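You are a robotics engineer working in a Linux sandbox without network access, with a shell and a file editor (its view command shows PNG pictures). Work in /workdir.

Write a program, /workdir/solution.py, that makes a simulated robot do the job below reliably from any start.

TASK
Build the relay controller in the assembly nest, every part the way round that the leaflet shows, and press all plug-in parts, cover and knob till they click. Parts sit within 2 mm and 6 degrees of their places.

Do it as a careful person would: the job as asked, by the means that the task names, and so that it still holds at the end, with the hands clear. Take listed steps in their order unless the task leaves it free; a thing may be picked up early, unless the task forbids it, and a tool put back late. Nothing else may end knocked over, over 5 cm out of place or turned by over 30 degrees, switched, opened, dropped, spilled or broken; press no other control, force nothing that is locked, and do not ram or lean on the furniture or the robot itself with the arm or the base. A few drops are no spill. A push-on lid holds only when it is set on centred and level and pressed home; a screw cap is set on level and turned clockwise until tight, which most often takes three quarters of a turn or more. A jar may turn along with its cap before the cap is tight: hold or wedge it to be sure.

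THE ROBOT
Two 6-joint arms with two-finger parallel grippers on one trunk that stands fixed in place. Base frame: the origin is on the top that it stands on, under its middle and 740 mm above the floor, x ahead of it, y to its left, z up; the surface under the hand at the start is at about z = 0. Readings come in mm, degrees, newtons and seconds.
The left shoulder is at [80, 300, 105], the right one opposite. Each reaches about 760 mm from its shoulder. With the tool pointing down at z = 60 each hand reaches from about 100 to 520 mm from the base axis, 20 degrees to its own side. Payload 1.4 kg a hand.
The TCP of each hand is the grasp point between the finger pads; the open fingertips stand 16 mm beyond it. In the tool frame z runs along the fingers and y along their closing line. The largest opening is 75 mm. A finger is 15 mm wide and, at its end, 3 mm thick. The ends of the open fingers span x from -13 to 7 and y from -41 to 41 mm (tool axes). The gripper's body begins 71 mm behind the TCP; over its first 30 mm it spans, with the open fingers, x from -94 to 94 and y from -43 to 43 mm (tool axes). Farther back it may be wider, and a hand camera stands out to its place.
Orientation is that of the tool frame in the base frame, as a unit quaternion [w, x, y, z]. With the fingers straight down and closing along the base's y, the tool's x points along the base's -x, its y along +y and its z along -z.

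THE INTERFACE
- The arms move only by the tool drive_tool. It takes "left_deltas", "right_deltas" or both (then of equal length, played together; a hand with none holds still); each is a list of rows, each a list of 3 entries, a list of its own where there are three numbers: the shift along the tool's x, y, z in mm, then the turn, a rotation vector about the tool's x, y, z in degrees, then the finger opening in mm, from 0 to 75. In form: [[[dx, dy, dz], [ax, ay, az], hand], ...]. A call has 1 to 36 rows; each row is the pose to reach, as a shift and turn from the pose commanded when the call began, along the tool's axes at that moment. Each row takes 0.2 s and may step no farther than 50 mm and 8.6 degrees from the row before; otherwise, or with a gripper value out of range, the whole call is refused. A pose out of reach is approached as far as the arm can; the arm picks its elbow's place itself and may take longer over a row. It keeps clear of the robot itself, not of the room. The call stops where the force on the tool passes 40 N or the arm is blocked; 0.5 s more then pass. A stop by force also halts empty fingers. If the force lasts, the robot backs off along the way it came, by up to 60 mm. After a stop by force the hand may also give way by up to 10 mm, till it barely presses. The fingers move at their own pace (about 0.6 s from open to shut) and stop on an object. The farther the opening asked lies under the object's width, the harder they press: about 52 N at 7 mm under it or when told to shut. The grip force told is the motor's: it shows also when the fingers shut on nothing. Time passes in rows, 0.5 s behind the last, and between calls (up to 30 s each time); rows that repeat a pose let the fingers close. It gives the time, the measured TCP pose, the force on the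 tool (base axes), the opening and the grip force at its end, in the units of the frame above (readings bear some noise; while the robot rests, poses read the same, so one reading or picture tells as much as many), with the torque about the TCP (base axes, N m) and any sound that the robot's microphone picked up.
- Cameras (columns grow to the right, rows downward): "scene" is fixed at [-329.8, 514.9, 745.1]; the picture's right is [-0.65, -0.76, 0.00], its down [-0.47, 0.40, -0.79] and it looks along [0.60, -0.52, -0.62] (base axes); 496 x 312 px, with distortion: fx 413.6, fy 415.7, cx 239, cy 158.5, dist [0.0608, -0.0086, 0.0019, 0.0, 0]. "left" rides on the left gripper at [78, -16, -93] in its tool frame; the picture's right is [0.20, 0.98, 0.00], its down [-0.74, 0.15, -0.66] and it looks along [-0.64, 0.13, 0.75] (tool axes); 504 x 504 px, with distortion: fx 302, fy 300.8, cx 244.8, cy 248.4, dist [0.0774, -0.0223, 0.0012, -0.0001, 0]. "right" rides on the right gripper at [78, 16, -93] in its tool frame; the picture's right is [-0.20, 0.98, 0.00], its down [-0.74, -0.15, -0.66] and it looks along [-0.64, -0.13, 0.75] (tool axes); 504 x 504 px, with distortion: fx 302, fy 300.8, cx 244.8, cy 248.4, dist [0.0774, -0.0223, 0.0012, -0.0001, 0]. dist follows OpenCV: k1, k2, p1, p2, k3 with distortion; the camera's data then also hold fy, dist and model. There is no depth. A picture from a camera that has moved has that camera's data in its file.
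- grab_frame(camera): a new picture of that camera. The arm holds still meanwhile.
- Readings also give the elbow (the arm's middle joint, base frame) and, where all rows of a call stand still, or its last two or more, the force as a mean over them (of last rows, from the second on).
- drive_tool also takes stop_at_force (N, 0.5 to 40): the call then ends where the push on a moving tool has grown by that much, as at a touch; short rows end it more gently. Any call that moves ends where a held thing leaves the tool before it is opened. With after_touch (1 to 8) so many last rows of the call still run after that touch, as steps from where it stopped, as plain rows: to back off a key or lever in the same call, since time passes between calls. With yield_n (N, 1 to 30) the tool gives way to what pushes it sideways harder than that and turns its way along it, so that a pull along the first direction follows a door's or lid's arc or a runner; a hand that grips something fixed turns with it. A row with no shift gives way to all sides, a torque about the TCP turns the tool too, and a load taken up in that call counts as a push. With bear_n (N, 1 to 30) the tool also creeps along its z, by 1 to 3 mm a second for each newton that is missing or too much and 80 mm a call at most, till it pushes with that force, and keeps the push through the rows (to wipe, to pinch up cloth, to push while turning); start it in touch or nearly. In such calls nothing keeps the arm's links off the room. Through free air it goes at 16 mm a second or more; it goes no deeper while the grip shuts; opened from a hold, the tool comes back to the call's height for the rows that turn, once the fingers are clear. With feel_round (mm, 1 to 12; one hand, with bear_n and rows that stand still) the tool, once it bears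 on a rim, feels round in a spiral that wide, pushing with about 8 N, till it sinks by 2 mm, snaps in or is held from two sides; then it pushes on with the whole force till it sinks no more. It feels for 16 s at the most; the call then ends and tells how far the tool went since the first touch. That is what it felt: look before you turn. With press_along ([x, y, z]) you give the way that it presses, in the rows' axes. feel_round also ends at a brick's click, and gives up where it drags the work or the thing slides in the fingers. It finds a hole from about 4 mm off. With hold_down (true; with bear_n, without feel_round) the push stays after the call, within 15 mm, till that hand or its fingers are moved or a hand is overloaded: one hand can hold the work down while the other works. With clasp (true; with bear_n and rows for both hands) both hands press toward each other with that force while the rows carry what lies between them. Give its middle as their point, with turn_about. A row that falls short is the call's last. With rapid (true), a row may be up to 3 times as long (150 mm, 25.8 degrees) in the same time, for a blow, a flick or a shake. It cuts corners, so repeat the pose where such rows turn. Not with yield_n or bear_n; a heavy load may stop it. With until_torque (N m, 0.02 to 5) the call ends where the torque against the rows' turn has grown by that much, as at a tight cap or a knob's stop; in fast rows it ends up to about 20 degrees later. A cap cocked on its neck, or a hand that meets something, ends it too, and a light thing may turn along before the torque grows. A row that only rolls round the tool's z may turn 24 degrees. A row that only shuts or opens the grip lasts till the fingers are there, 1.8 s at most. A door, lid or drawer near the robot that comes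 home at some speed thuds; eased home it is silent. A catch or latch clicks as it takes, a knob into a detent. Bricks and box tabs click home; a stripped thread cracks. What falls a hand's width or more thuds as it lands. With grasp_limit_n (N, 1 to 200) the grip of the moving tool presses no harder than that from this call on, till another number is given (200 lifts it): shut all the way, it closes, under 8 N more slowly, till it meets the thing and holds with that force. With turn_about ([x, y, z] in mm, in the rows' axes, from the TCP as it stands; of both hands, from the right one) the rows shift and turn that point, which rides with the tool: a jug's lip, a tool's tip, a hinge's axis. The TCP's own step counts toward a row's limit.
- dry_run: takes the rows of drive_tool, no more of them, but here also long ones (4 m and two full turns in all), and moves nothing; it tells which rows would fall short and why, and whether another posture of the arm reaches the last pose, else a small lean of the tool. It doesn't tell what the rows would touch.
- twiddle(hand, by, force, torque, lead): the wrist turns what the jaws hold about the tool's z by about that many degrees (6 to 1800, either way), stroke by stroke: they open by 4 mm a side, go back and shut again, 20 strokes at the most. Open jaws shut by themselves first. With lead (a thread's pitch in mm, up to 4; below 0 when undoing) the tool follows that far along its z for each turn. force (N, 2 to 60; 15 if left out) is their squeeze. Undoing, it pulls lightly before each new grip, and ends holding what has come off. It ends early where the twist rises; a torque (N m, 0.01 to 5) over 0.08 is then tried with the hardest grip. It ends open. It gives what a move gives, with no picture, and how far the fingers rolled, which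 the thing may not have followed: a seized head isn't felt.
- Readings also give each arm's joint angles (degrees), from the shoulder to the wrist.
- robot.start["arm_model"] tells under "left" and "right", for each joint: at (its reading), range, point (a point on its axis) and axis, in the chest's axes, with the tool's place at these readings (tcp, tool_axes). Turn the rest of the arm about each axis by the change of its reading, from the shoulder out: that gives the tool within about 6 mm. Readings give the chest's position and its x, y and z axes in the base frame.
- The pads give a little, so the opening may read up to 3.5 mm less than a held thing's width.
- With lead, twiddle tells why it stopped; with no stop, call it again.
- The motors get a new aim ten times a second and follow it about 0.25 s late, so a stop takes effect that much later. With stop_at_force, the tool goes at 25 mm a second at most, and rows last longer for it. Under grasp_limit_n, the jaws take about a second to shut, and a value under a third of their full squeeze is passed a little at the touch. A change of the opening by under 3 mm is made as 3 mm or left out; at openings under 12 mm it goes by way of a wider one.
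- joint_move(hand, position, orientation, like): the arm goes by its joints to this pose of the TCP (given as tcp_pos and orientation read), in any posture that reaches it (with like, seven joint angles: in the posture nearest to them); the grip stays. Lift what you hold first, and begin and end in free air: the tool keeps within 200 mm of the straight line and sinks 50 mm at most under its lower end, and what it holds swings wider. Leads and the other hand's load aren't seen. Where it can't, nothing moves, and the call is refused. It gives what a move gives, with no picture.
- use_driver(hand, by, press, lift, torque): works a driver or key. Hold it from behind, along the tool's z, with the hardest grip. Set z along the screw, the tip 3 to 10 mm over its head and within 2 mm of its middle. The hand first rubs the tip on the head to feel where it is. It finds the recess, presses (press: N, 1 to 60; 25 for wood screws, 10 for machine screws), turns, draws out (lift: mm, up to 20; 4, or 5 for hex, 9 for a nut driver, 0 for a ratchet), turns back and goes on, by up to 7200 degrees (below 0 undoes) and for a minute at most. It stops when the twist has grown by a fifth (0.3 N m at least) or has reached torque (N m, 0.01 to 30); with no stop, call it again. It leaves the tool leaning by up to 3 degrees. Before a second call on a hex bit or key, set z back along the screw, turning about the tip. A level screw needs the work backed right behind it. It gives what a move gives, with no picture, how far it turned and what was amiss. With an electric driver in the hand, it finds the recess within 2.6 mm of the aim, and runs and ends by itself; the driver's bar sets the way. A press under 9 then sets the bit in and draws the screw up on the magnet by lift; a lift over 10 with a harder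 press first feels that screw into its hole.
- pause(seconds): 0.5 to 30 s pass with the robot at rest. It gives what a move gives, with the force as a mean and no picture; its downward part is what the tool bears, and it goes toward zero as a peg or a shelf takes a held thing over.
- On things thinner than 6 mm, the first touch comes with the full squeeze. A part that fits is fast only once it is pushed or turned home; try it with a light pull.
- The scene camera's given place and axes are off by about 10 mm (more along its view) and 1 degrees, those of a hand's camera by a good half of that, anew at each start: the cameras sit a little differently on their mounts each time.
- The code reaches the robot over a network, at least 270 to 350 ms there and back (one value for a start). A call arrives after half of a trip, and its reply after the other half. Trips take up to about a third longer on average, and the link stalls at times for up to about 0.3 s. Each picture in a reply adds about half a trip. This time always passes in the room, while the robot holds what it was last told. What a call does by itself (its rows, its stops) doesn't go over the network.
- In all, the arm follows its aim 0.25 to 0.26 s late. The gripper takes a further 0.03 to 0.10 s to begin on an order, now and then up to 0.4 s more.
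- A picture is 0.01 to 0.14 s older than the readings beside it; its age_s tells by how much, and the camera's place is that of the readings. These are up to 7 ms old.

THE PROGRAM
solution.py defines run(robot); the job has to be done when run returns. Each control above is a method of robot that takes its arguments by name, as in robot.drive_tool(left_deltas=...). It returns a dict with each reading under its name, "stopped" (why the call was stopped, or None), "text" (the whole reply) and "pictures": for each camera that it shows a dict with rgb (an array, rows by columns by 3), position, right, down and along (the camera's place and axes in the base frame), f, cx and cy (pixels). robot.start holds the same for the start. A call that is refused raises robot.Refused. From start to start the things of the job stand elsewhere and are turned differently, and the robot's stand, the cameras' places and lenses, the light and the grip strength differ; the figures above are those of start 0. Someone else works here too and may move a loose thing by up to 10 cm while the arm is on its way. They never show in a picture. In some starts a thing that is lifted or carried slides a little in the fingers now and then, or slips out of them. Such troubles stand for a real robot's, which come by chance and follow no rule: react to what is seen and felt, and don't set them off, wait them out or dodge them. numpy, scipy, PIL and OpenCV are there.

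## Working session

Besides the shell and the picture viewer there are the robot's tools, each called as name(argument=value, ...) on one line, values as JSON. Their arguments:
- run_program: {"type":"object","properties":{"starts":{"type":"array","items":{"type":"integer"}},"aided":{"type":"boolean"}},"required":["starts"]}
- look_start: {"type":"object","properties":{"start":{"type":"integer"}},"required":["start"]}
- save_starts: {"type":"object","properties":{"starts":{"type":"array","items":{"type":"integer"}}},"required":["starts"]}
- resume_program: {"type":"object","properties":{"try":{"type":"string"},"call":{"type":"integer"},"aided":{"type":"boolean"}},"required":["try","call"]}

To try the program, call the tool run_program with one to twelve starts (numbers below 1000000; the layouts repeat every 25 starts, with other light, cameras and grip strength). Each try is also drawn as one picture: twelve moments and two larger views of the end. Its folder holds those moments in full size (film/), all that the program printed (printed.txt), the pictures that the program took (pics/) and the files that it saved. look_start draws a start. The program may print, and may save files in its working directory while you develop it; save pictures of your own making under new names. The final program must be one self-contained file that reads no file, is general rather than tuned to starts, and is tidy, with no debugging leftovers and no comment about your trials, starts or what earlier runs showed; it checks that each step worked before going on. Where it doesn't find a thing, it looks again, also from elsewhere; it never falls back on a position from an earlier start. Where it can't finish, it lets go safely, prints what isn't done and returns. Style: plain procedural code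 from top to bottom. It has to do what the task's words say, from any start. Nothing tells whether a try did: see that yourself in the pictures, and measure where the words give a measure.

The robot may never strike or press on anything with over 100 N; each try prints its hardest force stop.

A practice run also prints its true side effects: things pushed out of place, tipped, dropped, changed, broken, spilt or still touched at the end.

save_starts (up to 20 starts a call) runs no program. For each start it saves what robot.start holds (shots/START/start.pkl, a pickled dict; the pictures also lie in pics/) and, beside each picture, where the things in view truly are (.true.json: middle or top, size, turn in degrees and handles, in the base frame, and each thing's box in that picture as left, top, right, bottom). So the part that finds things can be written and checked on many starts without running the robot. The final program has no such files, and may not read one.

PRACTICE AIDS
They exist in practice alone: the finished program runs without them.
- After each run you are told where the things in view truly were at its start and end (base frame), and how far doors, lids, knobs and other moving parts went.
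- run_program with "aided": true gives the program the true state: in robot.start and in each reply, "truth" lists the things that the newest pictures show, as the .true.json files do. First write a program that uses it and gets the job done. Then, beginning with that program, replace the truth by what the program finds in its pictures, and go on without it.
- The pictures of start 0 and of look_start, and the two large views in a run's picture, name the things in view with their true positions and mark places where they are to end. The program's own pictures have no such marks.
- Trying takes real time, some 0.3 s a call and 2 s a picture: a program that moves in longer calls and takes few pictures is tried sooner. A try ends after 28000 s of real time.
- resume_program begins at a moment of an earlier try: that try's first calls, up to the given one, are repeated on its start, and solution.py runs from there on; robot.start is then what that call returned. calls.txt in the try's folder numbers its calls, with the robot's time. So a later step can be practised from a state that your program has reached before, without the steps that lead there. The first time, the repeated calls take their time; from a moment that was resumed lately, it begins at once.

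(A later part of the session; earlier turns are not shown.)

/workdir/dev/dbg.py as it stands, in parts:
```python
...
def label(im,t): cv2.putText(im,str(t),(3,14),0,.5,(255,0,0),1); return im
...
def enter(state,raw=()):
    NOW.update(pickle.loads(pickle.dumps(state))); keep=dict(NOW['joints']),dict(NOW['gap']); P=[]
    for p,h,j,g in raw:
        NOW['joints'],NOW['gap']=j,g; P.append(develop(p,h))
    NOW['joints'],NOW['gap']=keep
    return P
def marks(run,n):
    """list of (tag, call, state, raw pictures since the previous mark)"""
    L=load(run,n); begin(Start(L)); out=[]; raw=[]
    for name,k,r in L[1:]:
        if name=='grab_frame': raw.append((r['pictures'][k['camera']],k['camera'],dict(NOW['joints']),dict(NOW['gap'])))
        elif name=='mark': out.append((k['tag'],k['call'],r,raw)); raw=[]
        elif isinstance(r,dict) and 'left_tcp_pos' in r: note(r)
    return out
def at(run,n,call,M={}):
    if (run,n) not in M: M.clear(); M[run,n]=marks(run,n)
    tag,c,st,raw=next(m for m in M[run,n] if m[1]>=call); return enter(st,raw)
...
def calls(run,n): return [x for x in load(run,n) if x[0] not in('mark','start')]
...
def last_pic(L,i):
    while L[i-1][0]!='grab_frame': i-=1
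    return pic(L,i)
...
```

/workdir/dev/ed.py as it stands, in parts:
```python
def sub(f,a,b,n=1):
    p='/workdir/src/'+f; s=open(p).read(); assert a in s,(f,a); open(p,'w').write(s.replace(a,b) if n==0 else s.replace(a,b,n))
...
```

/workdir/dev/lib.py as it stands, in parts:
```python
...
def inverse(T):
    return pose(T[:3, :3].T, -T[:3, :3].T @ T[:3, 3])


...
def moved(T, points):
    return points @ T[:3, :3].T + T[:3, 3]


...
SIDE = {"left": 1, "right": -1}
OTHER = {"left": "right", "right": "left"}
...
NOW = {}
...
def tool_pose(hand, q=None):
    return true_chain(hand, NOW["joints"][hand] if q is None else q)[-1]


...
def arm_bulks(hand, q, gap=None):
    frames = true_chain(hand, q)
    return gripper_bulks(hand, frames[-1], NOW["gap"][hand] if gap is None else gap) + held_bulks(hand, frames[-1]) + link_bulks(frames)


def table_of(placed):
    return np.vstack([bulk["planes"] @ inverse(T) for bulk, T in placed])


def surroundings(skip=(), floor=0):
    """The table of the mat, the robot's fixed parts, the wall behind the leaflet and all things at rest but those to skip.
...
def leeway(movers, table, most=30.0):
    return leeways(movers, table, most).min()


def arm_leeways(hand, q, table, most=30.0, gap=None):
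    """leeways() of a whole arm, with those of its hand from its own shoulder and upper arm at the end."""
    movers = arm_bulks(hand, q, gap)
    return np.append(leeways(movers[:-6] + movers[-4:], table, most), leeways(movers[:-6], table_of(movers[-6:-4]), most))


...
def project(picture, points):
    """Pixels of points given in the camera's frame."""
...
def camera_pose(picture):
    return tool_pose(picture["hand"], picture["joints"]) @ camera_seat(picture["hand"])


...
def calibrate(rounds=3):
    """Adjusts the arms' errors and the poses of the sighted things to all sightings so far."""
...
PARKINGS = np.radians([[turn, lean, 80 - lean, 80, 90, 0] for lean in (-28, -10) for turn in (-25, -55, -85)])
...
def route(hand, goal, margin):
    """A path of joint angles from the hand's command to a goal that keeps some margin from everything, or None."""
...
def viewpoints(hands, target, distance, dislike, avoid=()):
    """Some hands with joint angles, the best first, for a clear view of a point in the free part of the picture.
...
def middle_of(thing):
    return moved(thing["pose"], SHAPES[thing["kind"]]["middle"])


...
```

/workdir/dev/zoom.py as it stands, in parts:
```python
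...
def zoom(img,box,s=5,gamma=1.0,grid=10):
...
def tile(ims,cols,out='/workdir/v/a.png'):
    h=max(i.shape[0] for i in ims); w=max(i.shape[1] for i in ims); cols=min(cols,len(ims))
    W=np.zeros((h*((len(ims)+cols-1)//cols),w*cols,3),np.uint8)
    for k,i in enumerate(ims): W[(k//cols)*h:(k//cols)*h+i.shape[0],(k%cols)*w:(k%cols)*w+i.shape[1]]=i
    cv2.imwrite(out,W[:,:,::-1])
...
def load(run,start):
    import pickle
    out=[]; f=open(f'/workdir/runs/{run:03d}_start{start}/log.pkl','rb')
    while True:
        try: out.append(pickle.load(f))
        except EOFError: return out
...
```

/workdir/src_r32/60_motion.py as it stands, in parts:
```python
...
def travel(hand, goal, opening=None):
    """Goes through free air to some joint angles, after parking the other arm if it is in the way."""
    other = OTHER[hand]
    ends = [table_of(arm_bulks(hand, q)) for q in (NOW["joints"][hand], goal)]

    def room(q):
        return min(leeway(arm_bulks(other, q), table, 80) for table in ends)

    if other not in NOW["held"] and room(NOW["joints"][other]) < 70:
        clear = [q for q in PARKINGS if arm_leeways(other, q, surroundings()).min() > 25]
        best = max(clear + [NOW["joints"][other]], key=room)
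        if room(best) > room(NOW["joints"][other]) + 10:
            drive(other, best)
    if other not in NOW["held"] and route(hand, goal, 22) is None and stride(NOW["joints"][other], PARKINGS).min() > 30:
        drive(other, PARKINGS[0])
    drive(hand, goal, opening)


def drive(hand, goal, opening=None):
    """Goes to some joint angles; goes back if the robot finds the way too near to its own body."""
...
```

View /workdir/v/a.png

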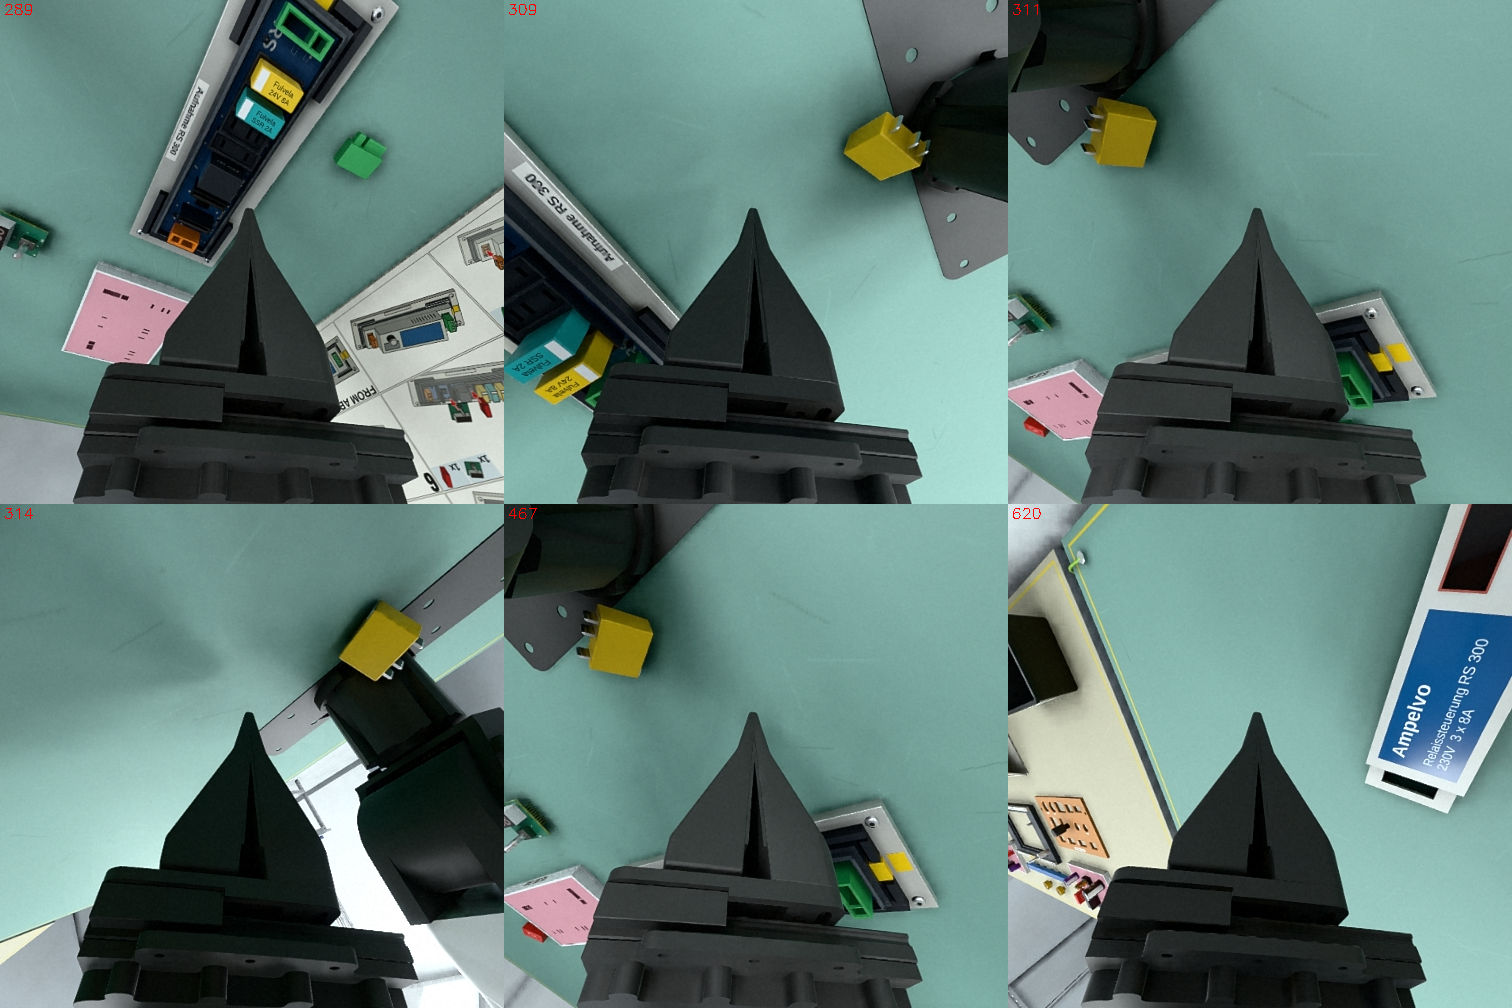

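```bash
cd /workdir/dev; python - <<'E'
from dbg import *
at(32,700,338); print({h:np.degrees(NOW['joints'][h]).round() for h in SIDE},NOW['gap'],NOW['doubt'])
th=NOW['things']['second yellow relay']; middle=middle_of(th)
V=viewpoints(list(SIDE),middle,190,lambda t:400*abs(t[2]-.9)); print(len(V),[(h,np.degrees(q).round().tolist()) for h,q in V[:1]+V[1::4][:3]])
for h,q in V[:1]+V[1::4][:3]:
    print(h,[route(h,q,m) is not None for m in (22,14,8)])
for h in SIDE: print(h,tool_pose(h)[:3,3],arm_leeways(h,NOW['joints'][h],surroundings()).min())
L=calls(32,700)
for i in range(336,346): print(i,L[i][0],{k:(len(v) if isinstance(v,list) else v) for k,v in L[i][1].items()},L[i][2]['t'])
E
```

```text
{'left': array([ 56.,  31.,  77.,  62.,  84., -35.]), 'right': array([ 73.,  -8., 133.,  19., 105., -27.])} {'left': 35.7, 'right': 0.0} 12
40 [('left', [50.0, 24.0, 82.0, 54.0, 94.0, -48.0]), ('left', [52.0, 20.0, 89.0, 51.0, 95.0, -70.0]), ('left', [30.0, 37.0, 63.0, 68.0, 73.0, 7.0]), ('left', [33.0, 38.0, 61.0, 69.0, 73.0, -14.0])]
left [True, True, True]
left [True, True, True]
left [True, True, True]
left [True, True, True]
left [294.04 -24.01  71.01] 7.974755569537201
right [202.97 -20.11  57.29] 30.0
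336 drive_tool {'left_deltas': 1} 543.5
337 drive_tool {'left_deltas': 2} 544.8
338 drive_tool {'right_deltas': 26} 557.8
339 drive_tool {'left_deltas': 8} 560.3Traceback (most recent call last):
  File "<stdin>", line 9, in <module>
KeyError: 't'
```

```bash
cd /workdir/dev; python - <<'E'
from dbg import *
at(32,700,338); NOW['doubt']=0; calibrate()
th=NOW['things']['second yellow relay']; middle=middle_of(th)
V=viewpoints(list(SIDE),middle,190,lambda t:400*abs(t[2]-.9)); print(len(V),[(h,np.degrees(q).round().tolist()) for h,q in V[:1]+V[1::4][:3]])
for h,q in V[:1]+V[1::4][:3]:
    print(h,[route(h,q,m) is not None for m in (22,14,8)])
for h in SIDE: print(h,leeway(arm_bulks(h,NOW['joints'][h]),table_of(arm_bulks(OTHER[h],NOW['joints'][OTHER[h]])),80))
L=calls(32,700)
for i in range(336,346): print(i+1,L[i][0],{k:(len(v) if isinstance(v,list) else v) for k,v in L[i][1].items()},[L[i][2].get(h+'_tcp_pos') for h in SIDE])
tile([last_pic(L,i) for i in (341,343,345,347,349,351)],3)
E
grep -n "^ 3[3-9][0-9] \|^ 4[0-5][0-9] " ../runs/032_start700/dbg.txt | cut -c1-120 | tail -12
```

```text
40 [('left', [50.0, 24.0, 82.0, 54.0, 94.0, -48.0]), ('left', [52.0, 20.0, 89.0, 51.0, 95.0, -70.0]), ('left', [31.0, 37.0, 63.0, 68.0, 73.0, 7.0]), ('left', [41.0, 20.0, 87.0, 58.0, 75.0, -102.0])]
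left [True, True, True]
left [True, True, True]
left [True, True, True]
left [True, True, True]
left 26.275832213389158
right 26.49642528881776
337 drive_tool {'left_deltas': 1} [[299.7, -41.5, 55.4], [210.2, -12.3, 61.9]]
338 drive_tool {'left_deltas': 2} [[299.2, -38.6, 72.4], [210.2, -12.3, 61.8]]
339 drive_tool {'right_deltas': 26} [[299.5, -38.8, 72.9], [213.5, -371.5, 199.4]]
340 drive_tool {'left_deltas': 8} [[267.6, -18.0, 165.3], [213.5, -371.6, 199.4]]
341 grab_frame {'camera': 'left'} [None, None]
342 drive_tool {'right_deltas': 6} [[267.8, -17.6, 165.8], [210.1, -251.0, 159.8]]
343 grab_frame {'camera': 'right'} [None, None]
344 drive_tool {'left_deltas': 7} [[281.2, 127.1, 170.4], [210.0, -250.6, 159.7]]
345 grab_frame {'camera': 'left'} [None, None]
346 drive_tool {'right_deltas': 19} [[281.5, 127.1, 170.5], [255.6, -436.2, 136.3]]
237: 335   541       heard snap
238: 335   541    push 22
239: 336   542 ## final teal relay real 1004 cpu 58
240: 338   545 ## built teal relay real 1007 cpu 58
241: 370   623    short by 9
242: 453   769 TROUBLE the second yellow relay can't be found
243: 453   769 ## trouble second yellow relay real 1302 cpu 82
244: 457   777    second yellow relay 1 left q 0.83 lead 67 [369.8   2.8   6.6] [ 1.    0.01 -0.02]
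245: 459   784    second yellow relay 2 left q 0.81 lead 108 [370.5   3.4   6.7] [ 1.    0.01 -0.01]
246: 459   784    flat True 0.81 [370.5   3.4   6.5] [ 1.  0. -0.]
247: 459   784 carry second yellow relay ('left', 15) 34
248: 459   784 ## plan second yellow relay real 1323 cpu 88
```

```bash
cd /workdir/dev; python - <<'E'
from dbg import *
at(32,700,338); NOW['doubt']=0; calibrate()
th=NOW['things']['second yellow relay']; middle=middle_of(th)
V=viewpoints(list(SIDE),middle,190,lambda t:400*abs(t[2]-.9))
for h,goal in V[:1]+V[1::4][:3]:
    ends = [table_of(arm_bulks(h, q)) for q in (NOW["joints"][h], goal)]
    room=lambda q:min(leeway(arm_bulks('right', q), table, 80) for table in ends)
    print([round(room(q)) for q in PARKINGS],round(room(NOW['joints']['right'])))
for k,q in enumerate(PARKINGS):
    print(k,round(arm_leeways('right', q, surroundings()).min()),[sum(route('right',q,m) is not None for _ in range(4)) for m in (22,14,8)])
E
```

```text
[80, 80, 80, 80, 80, 80] 26
[80, 80, 80, 80, 80, 80] 23
[80, 80, 80, 80, 80, 80] 26
[80, 80, 80, 80, 80, 80] 26
0 28 [0, 0, 0]
1 28 [0, 0, 2]
2 28 [0, 1, 1]
3 30 [1, 1, 3]
4 30 [0, 1, 0]
5 30 [0, 1, 0]
```

```bash
cd /workdir/dev; python - <<'E'
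from ed import *
sub('60_motion.py','''        if room(best) > room(NOW["joints"][other]) + 10:
            drive(other, best)
''','''        try:
            if room(best) > room(NOW["joints"][other]) + 10:
                drive(other, best)
        except NoWay:
            if room(NOW["joints"][other]) < 20:
                raise
''')
E
cd ..; grep -n "say(\|mark(" src/*.py | cut -c1-130; cat src/10_geometry.py src/30_shapes.py; python -m pyflakes --version; python -m pycodestyle --version
```

```text
src/20_arms.py:122:    say("      heard", reply["heard"]) if "heard" in reply else None
src/20_arms.py:161:            say("      stopped:", stopped)
src/60_motion.py:95:        say("   short by", round(stride(NOW["joints"][hand], goal)))
src/60_motion.py:133:    say("   settled", _, miss.mean(0))
src/60_motion.py:150:        say("   push", force)
src/70_finding.py:199:            mark("survey")
src/70_finding.py:269:    say("   flat", free, "%.2f" % flat[1], flat[0][:3, 3].round(1), flat[0][2, :3].round(2))
src/70_finding.py:307:            say("  ", name, "blank %.2f" % results[0][2])
src/70_finding.py:317:        say("  ", name, len(pictures), picture["hand"], "q %.2f lead %.0f" % (quality, lead), T[:3, 3].round
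src/80_planning.py:241:                say("   hook", beyond, rear)
src/85_handling.py:15:    say("   sight q %.2f" % quality, [s["sought"] for s in sightings])
src/85_handling.py:46:    say("   held q %.2f" % quality, [round(float(s["found"] / s["sought"]), 2) for s in sightings], np.round
src/85_handling.py:94:        say("   hover", np.round(off * [1, 1, 1, 57, 57, 57], 1))
src/85_handling.py:107:        say("   closed", np.round(off * [1, 1, 1, 57, 57, 57], 1), NOW["gap"][hand], way["width"])
src/90_job.py:74:    say("   reg", " ".join("%s.%s %d/%d" % (s["view"][0][0], s["view"][1][:5], s["found"], s["sought"]) for s in 
src/90_job.py:110:    say("   watch", np.round(untwist(inverse(seat) @ thing["pose"]) * [1, 1, 1, 57, 57, 57], 1))
src/90_job.py:126:    say("move", name, move and (move[0]["hand"], move[0].get("cost"), move[1][:3, 3]), pull and (pull[0], lean_o
src/90_job.py:166:        say("carry", name, way and (way["hand"], round(way["cost"])), taking and round(taking["cost"]))
src/90_job.py:170:            mark("plan " + name)
src/90_job.py:205:        say("aim", aim)
src/90_job.py:206:        mark("lined " + name)
src/90_job.py:216:            mark("final " + name)
src/90_job.py:245:        mark("held " + name)
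src/90_job.py:282:                mark("built " + name)
src/90_job.py:285:            say("TROUBLE", trouble)
src/90_job.py:286:            mark("trouble " + name)
src/90_job.py:295:        say("sits", picture and apart(sight(nest, picture) @ SEATS["cover"][0], sight(cover, picture)))
"""Builds the relay controller in the assembly nest.

Lengths are in mm and angles in radians unless degrees are named. A pose is a 4 x 4 matrix.
The world frame is the robot's base frame, levelled so that the mat lies at z = 0.
"""
import itertools

import cv2
import numpy as np
from scipy.linalg import block_diag
from scipy.spatial import ConvexHull
from scipy.spatial.transform import Rotation


# ---------------------------------------------------------------- poses

def pose(rotation=None, place=(0, 0, 0)):
    T = np.eye(4)
    if rotation is not None:
        T[:3, :3] = rotation
    T[:3, 3] = place
    return T


def shift(x=0, y=0, z=0):
    return pose(None, (x, y, z))


def twist(step):
    """The pose of a shift (first three numbers) and a rotation vector (last three)."""
    return pose(Rotation.from_rotvec(step[3:]).as_matrix(), step[:3])


def untwist(T):
    return np.concatenate([T[:3, 3], Rotation.from_matrix(T[:3, :3]).as_rotvec()])


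def hinge(axis, angle, place=(0, 0, 0)):
    """A turn about coordinate axis 0, 1 or 2."""
    T = pose(None, place)
    i, j = (axis + 1) % 3, (axis + 2) % 3
    T[i, i] = T[j, j] = np.cos(angle)
    T[j, i] = np.sin(angle)
    T[i, j] = -T[j, i]
    return T


def pitched(degrees):
    return hinge(1, np.radians(degrees))


def yawed(degrees):
    return hinge(2, np.radians(degrees))


def inverse(T):
    return pose(T[:3, :3].T, -T[:3, :3].T @ T[:3, 3])


def adjoint(T):
    """The matrix that turns a small twist in the frame T into the same twist in T's parent frame."""
    matrix = np.kron(np.eye(2), T[:3, :3])
    matrix[:3, 3:] = np.cross(T[:3, 3], T[:3, :3].T).T
    return matrix


def variances(spread):
    """Three spreads in mm and three in degrees, squared."""
    return np.concatenate([spread[:3], np.radians(spread[3:])]) ** 2.0


def moved(T, points):
    return points @ T[:3, :3].T + T[:3, 3]


def raised(T, height):
    return shift(z=height) @ T


def apart(A, B):
    """Distance in mm and angle in degrees between two poses."""
    step = untwist(inverse(A) @ B)
    return np.linalg.norm(step[:3]), np.degrees(np.linalg.norm(step[3:]))


def unit(vectors):
    return vectors / np.maximum(np.linalg.norm(vectors, axis=-1, keepdims=True), 1e-9)


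def nearest_rotation(matrix):
    u, _, vt = np.linalg.svd(matrix)
    return u @ vt
# ---------------------------------------------------------------- shapes
# A shape is a set of coloured convex solids with its origin in the middle of its underside.
# Parts share the nest's axes: x along it, away from the yellow mark, and y away from its label.

COLOURS = {"mat": (135, 180, 172), "pale": (205, 205, 205), "dark": (45, 48, 55), "yellow": (230, 198, 55),
           "orange": (205, 120, 42), "red": (200, 55, 50), "teal": (45, 164, 170), "green": (65, 170, 104),
           "pcb": (40, 105, 85), "olive": (135, 155, 92), "blue": (25, 70, 130), "pink": (240, 178, 196),
           "hole": (5, 5, 5), "steel": (180, 185, 188), "digits": (60, 58, 62), "grey": (70, 78, 88)}
PAINTS = list(COLOURS)
PALETTE = np.array(list(COLOURS.values()), float)


def box(x, y, z):
    """Corners of a box; each extent is a pair, or one number for as much to both sides of zero."""
    return list(itertools.product(*[(-e, e) if np.isscalar(e) else e for e in (x, y, z)]))


def span(middle, half):
    return middle - half, middle + half


def drum(x, y, radius, z, sides=20):
    angles = np.arange(sides) * 2 * np.pi / sides
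    return [(x + radius * np.cos(a), y + radius * np.sin(a), height) for a in angles for height in z]


def patch(x, y, z):
    return box(x, y, (z - 0.1, z + 0.05))


def pin(half, y, top, tip=(1, 0.4, 1.5)):
    return box(half, y, (tip[2], top + 0.1)) + box(half - tip[0], (y[0] + tip[1], y[1] - tip[1]), (0, 0))


def ring(x, half_x, half_y, profile):
    """Four bars round a rectangle; the profile gives (distance in from the outside, height)."""
    return [bar for s in (-1, 1) for bar in (
        [(x + s * (half_x - d), y, z) for y in (-half_y, half_y) for d, z in profile],
        [(x + u, s * (half_y - d), z) for u in (-half_x, half_x) for d, z in profile])]


def nest_solids():
    stop = [(0, 8), (7.4, 8), (7.4, 15.3), (2.45, 15.3), (0, 12.8)]
    solids = [(box(124.7, 44.8, (7.9, 8)), "pale"), (patch((-123, -113), 8, 8), "yellow")]
    solids += [([(sx * x, sy * (28.6 + d), z) for x in (62, 110) for d, z in stop], "dark")
               for sx in (-1, 1) for sy in (-1, 1)]
    return solids + [([(sx * (102.6 + d), y, z) for y in ys for d, z in stop], "dark")
                     for sx, ys in ((1, (-28.6, 28.6)), (-1, (10, 28.6)), (-1, (-28.6, -10)))]


def base_solids():
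    bars = [box(102, 28, (0, 2))] + ring(0, 102, 28, [(0, 0), (5, 0), (5, 8.7), (0, 8.7)])
    bars += ring(0, 99.1, 25.1, [(0, 8.7), (0, 12.45), (2.1, 14), (2.1, 8.7)])
    bars += [box(span(x, 4), 23.1, (1, 6)) for x in (-74, -25, 25, 74)]
    bars += [drum(x, -16, 2, (1, 9.6), 8) + [(x, -16, 12)] for x in (-74, 74)]
    return [(bar, "grey") for bar in bars] + [(box((-110.7, -102), 7.7, (0.3, 5.4)), "yellow")]


def board_solids():
    solids = [(box(96, 22, (1.5, 1.6)), "blue"), (box(span(-88, 6), 16, (1.6, 18)), "green"),
              (box(span(88, 6), 12.5, (1.6, 18)), "orange"), (box(span(14.4, 10.8), 13.7, (1.6, 26.3)), "dark")]
    solids += [(box(span(x, 3.5), 15, (1.6, 22)), "dark") for x in (34, 62)]
    rim = [(0, 8), (2.2, 8), (2.2, 9.1), (0.3, 11.3), (0, 11.3)]
    for x, half_x, half_y, slot, ys in [(x, 9.1, 17.2, 4, (-10, 3, 10)) for x in RELAY_XS] + [(FUSE_X, 7.3, 18.8, 3, (-10, 10))]:
        solids += [(bar, "dark") for bar in [box(span(x, half_x), half_y, (1.6, 8))] + ring(x, half_x, half_y, rim)]
        solids += [(patch(span(x, slot), span(y, 1.2), 8), "hole") for y in ys]
    return solids


def cover_solids():
    solids = [(box(102, 28, (0, 13.75)), "pale"), (box(73, 28, (0, 38.3)), "pale"), (patch((-66, 22), 22, 38.3), "blue"),
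              (patch((30.3, 66.2), (0.6, 20.6), 38.3), "dark"), (drum(48, -12, 5.3, (38.2, 38.35), 16), "dark")]
    solids += [(patch(x, 17.3, 13.75), "dark") for x in ((80.6, 95.2), (-95.2, -80.6))]
    return solids + [(box(span(-62.8 + 6 * k, 1), 28.05, (16.8, 29.7)), "dark") for k in range(9)]


def relay_solids(paint):
    return ([(box(6.1, 14.3, (6.1, 29.8)), paint), (patch(6.05, (-13.6, -8.4), 29.8), "pale")]
            + [(pin(3.5, span(y, 0.75), 6), "steel") for y in (-10, 3, 10)])


def fuse_solids():
    return [(box(4.7, 16, (5.7, 27)), "red")] + [(pin(3, span(y, 0.5), 5.7), "steel") for y in (-10, 10)]


def plug_solids(paint, half, prongs, poles):
    solids = [(box(6.4, half, (8.2, 27)), paint)] + [(pin(3, y, 8.2, (0.6, 0.6, 1.2)), paint) for y in prongs]
    for y in (np.arange(poles) - (poles - 1) / 2) * 7.6:
        solids += [(box((6.3, 6.45), span(y, 2.5), (15.4, 20)), "hole"), (drum(0, y, 2.6, (26.9, 27.1), 10), "steel")]
    return solids


def display_solids():
    return [(box(20, 22, (8, 9.6)), "pcb"), (box(15.8, (3, 18.8), (9.6, 20.3)), "steel"), (patch(15.6, (3.2, 18.6), 20.3), "digits"),
            (box(6, (-18, -6), (9.6, 15.2)), "steel"), (drum(0, -12, 2.8, (15.2, 35), 12), "steel"),
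            (box(span(-14, 0.5), 12, (0, 8)), "dark"), (box(span(14, 0.5), 12, (0, 8)), "dark"),
            (box(20, 22, (7.98, 7.98)) + [(0, 0, 9)], "olive")]


def finger_solids(gap):
    sections = [[(x, gap / 2 + y, z) for x in (back, 6.7 - 0.5 * (z == 16)) for y in (inner, outer)]
                for z, back, inner, outer in FINGER]
    return [([(x, s * y, z) for x, y, z in a + b], "dark") for a, b in zip(sections, sections[1:]) for s in (-1, 1)]


def hull(points):
    """The planes and the edges of the convex solid round some points."""
    shell = ConvexHull(points)
    planes, face = np.unique(np.round(shell.equations, 5) + 0.0, axis=0, return_inverse=True)
    edges = {tuple(sorted(np.delete(corners, k))) for i, corners in enumerate(shell.simplices) for k in range(3)
             if face[i] != face[shell.neighbors[i, k]]}
    return planes, shell.points[np.array(sorted(edges))]


def make_bulk(clouds, step=12.0, padding=0.0):
    """Tables for keeping some convex clouds of points clear of others, by padding at least."""
    clouds = [np.array(cloud, float) for cloud in clouds]
    corners, skin = np.vstack(clouds), []
    for shell in map(ConvexHull, clouds):
        for triangle in shell.points[shell.simplices]:
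            count = int(np.ptp(triangle, axis=0).max() / step * 1.5) + 1
            i, j = np.tril_indices(count + 1)
            skin.append(np.column_stack([count - i, i - j, j]) / count @ triangle)
    skin = np.vstack(skin)
    skin = np.vstack([corners, skin[np.unique(np.round(skin / step), axis=0, return_index=True)[1]]])
    middle = (corners.min(0) + corners.max(0)) / 2
    return dict(clouds=clouds, planes=np.array([np.resize(hull(cloud)[0], (12, 4)) for cloud in clouds]) - (0, 0, 0, padding),
                skin=np.vstack([skin.T, np.ones(len(skin))]), middle=np.append(middle, 1), padding=padding,
                radius=np.linalg.norm(corners - middle, axis=1).max() + padding)


def make_shape(solids, step, body=None, bulk=None):
    """Tables for drawing a shape, for finding it in pictures and for keeping clear of it.

    body is the box that its outline follows; bulk are simpler solids to keep clear of.
    """
    corners = np.vstack([points for points, _ in solids])
    body = corners if body is None else np.array(body, float)
    low, high = body.min(0), body.max(0)
    hulls = [hull(np.array(points, float)) for points, _ in solids]
    shape = dict(planes=np.array([np.vstack([planes] + [(0, 0, 0, -1)] * (24 - len(planes))) for planes, _ in hulls]),
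                 paint=np.array([PAINTS.index(paint) for _, paint in solids]), middle=(low + high) / 2, half=(high - low) / 2,
                 corners=np.array(box(*zip(corners.min(0), corners.max(0)))), radius=np.linalg.norm(high - low) / 2)
    shape["bulk"] = make_bulk([shape["corners"]] if bulk is None else bulk, 12 * step)
    dots = []
    for a, b in np.vstack([edges for _, edges in hulls]):
        length = np.linalg.norm(b - a)
        count = max(1, int(length / step))
        along = (np.arange(count)[:, None] + 0.5) / count
        dots.append(np.hstack([a + (b - a) * along, np.tile((b - a) / length, (count, 1)), np.minimum(along, 1 - along) * length]))
    shape["dots"] = np.vstack(dots)
    return shape


def joined(members):
    """One shape, for fitting only, of several (shape, pose)."""
    dots = [np.hstack([moved(T, shape["dots"][:, :3]), shape["dots"][:, 3:6] @ T[:3, :3].T, shape["dots"][:, 6:]]) for shape, T in members]
    return dict(planes=np.vstack([shape["planes"] @ inverse(T) for shape, T in members]), dots=np.vstack(dots),
                paint=np.concatenate([shape["paint"] for shape, _ in members]), middle=np.zeros(3))


# Finger sections in the tool frame: z, x of the sloping back, and y of the inner and outer face.
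FINGER = [(16, -4.4, 0.1, 2.4), (14, -6, 0, 3.1), (0, -18.6, 0.1, 5.5), (-11.5, -28.9, 0.8, 7.6),
          (-30, -45.6, 1.9, 15.4), (-50, -68, 3.1, 23.8), (-62, -94, 4.5, 25)]
RELAY_XS, FUSE_X = (-59, -41, -23), -6.5
LEAFLET = [(x, y, z) for x in (-210, 210) for y, z in ((-96.5, 0), (38, 265), (40, 264), (-94.5, 0))]

SHAPES = {
    "nest": make_shape(nest_solids(), 1.2, box(124.7, 44.8, (0, 8)), [box(124.7, 44.8, (0, 8))] + [s for s, _ in nest_solids()[2:]]),
    "base": make_shape(base_solids(), 1.2, box(102, 28, (0, 10))),
    "board": make_shape(board_solids(), 0.8, box(96, 22, (0, 10)), [box(96, 22, (0, 1.6))] + [s for s, _ in board_solids()[1:6]]
                        + [box((-68, 1), 18.8, (0, 11.3))]),
    "cover": make_shape(cover_solids(), 1.0, None, [s for s, _ in cover_solids()[:2]]),
    "yellow relay": make_shape(relay_solids("yellow"), 0.5, box(6.25, 14.5, (6, 30))),
    "teal relay": make_shape(relay_solids("teal"), 0.5, box(6.25, 14.5, (6, 30))),
    "fuse": make_shape(fuse_solids(), 0.5, box(4.7, 16, (5.7, 27))),
    "orange plug": make_shape(plug_solids("orange", 12, [(-10, -3.7), (-0.6, 9.8)], 3), 0.5),
    "green plug": make_shape(plug_solids("green", 15.5, [(-13.3, -6.9), (-3.9, 13.4)], 4), 0.5),
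    "display": make_shape(display_solids(), 0.5, box(20, 22, (8, 12)), [box(20, 22, (0, 9.6)), box(15.8, (3, 18.8), (9, 20.3)),
                                                                        box(3, span(-12, 3), (9, 35))]),
    "knob": make_shape([(drum(0, 0, 9.65, (0, 15.7)), "dark"), (drum(0, 0, 7.75, (15.6, 15.8)), "pale")], 0.5, None,
                       [drum(0, 0, 10, (0, 15.8), 10)]),
    "tray": make_shape([(box(88, 56, (0, 14)), "pale"), (patch(85, 53, 14), "pink")], 2.0),
    "bin": make_shape([(box(75, 55, (0, 60)), "dark")], 2.0),
    "leaflet": make_shape([(LEAFLET, "pale")], 3.0, None, [[(x, y - 5, z) for x, y, z in LEAFLET] + box(210, (0, 96.5), (0, 0))]),
}
PALM = make_shape([(box((-94, 7), 41, (-84, -64)), "dark"), (drum(-44, 0, 31, (-170, -84), 10), "dark")], 20)
FINGER_SHAPES = {}


def finger_shape(gap):
    gap = -1.4 if gap < 0.5 else round(gap * 4) / 4
    if gap not in FINGER_SHAPES:
        shape = make_shape(finger_solids(gap), 0.7, None, [box(1, 1, 1)])
        shape["dots"] = shape["dots"][(shape["dots"][:, 2] > -46) & (shape["dots"][:, 0] > -42)]
        FINGER_SHAPES[gap] = shape
    return FINGER_SHAPES[gap]
python3.13: No module named pyflakes
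python3.13: No module named pycodestyle
```

```bash
cd /workdir/dev; ls ../v | head -50; python - <<'E'
from dbg import *
M=marks(32,701); out=[]
for t,c,st,raw in M:
    if t in('held fuse','lined display','held knob','built green plug','end','lined cover') :
        P=enter(st,raw[-2:])
        for p in P[-1:]:
            th=NOW['things']['knob' if 'knob' in t or t in('end','built green plug') else 'fuse']
            c0=project(p,moved(inverse(camera_pose(p)),middle_of(th))).astype(int).clip(60,443)
            out.append(label(zoom(p['rgb'],[c0[0]-60,c0[1]-60,c0[0]+60,c0[1]+60],4,.8,grid=0),t))
tile(out,3)
E
```

```text
a.png
b.png
c.png
m.png
m0.png
m1.png
m2.png
s0.png
```

View /workdir/v/a.png

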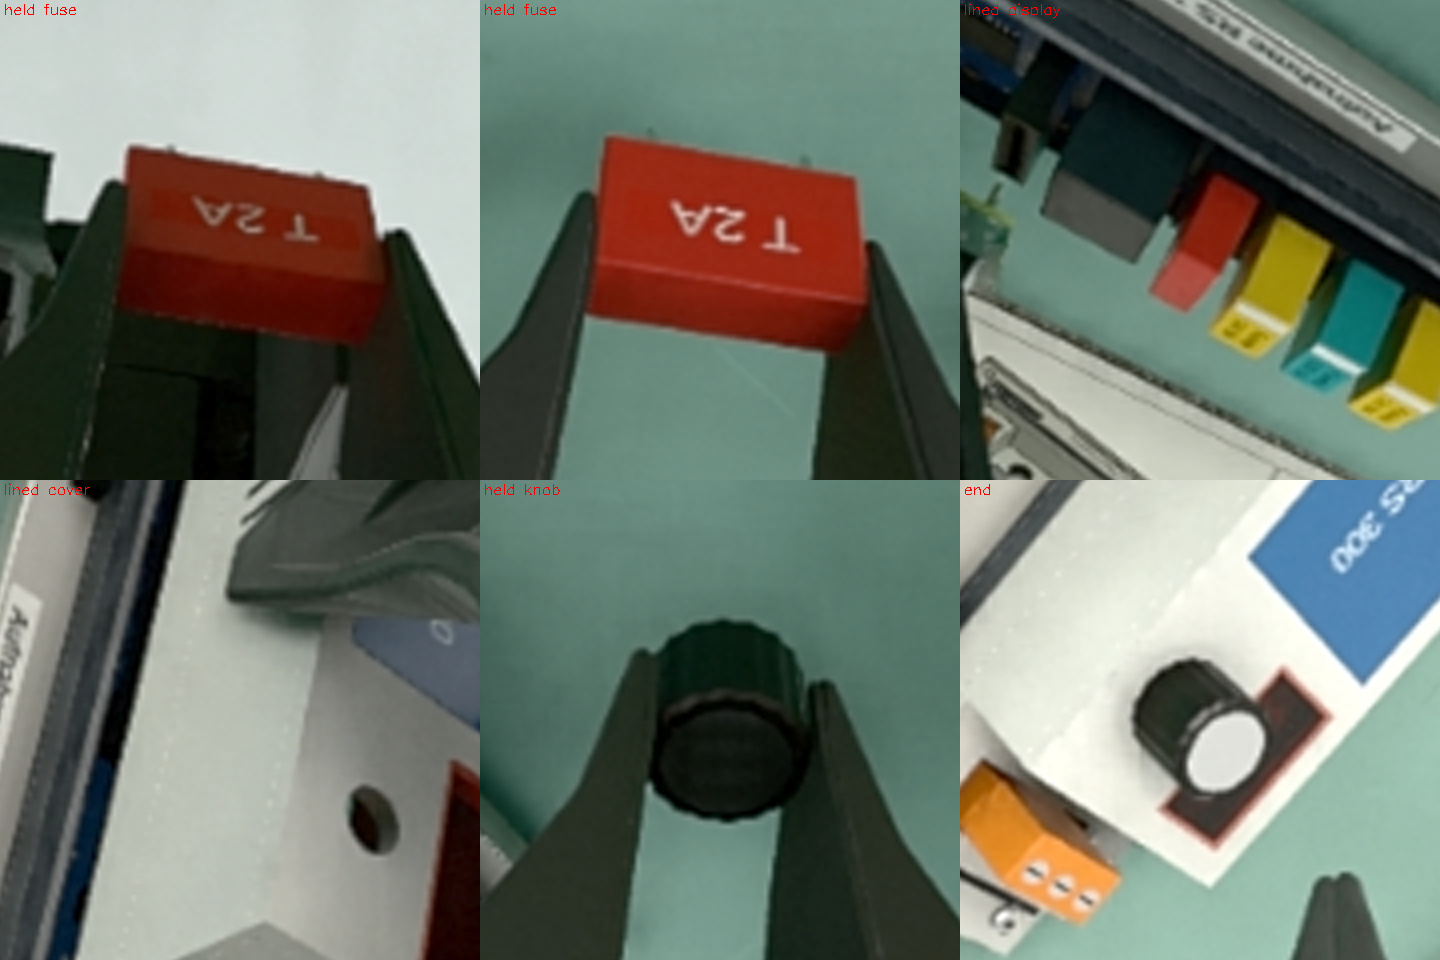

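```bash
cd /workdir/dev; python - <<'E'
from dbg import *
out=[]
for run,n in [(32,700),(32,704),(32,706),(32,710),(32,711),(32,712)]:
    M=marks(run,n)
    for t,c,st,raw in M:
        if t in('held fuse','plan fuse'):
            P=enter(st,raw[-1:])
            for p in P[-1:]:
                th=NOW['things']['fuse']
                c0=project(p,moved(inverse(camera_pose(p)),middle_of(th))).astype(int).clip(45,458)
                out.append(label(zoom(p['rgb'],[c0[0]-45,c0[1]-45,c0[0]+45,c0[1]+45],2.7,.8,grid=0),'%d %s'%(n,t)))
tile(out[:24],6)
E
ls ../shots/0/pics; python - <<'E'
import json,glob
for f in glob.glob('/workdir/shots/0/pics/*scene*.true.json'):
    d=json.load(open(f)); print([x for x in (d if isinstance(d,list) else d.get('things',d.values())) if 'fuse' in str(x) or 'knob' in str(x)])
E
```

```text
000_left.json
000_left.png
000_left.true.json
000_right.json
000_right.png
000_right.true.json
000_scene.json
000_scene.png
000_scene.true.json
[{'name': 'red fuse carrier', 'centre': [311.0, -173.0, 23.0], 'size': [10.0, 32.0, 27.0], 'yaw': 170.0, 'tilt': 8, 'foot_top_z': [7.0, 39.0], 'box': [266, 154, 277, 166]}, {'name': 'black knob', 'centre': [128.0, -157.0, 8.0], 'size': [20.0, 20.0, 16.0], 'yaw': 67.0, 'tilt': 0, 'foot_top_z': [0.0, 16.0], 'box': [312, 195, 320, 205]}]
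```

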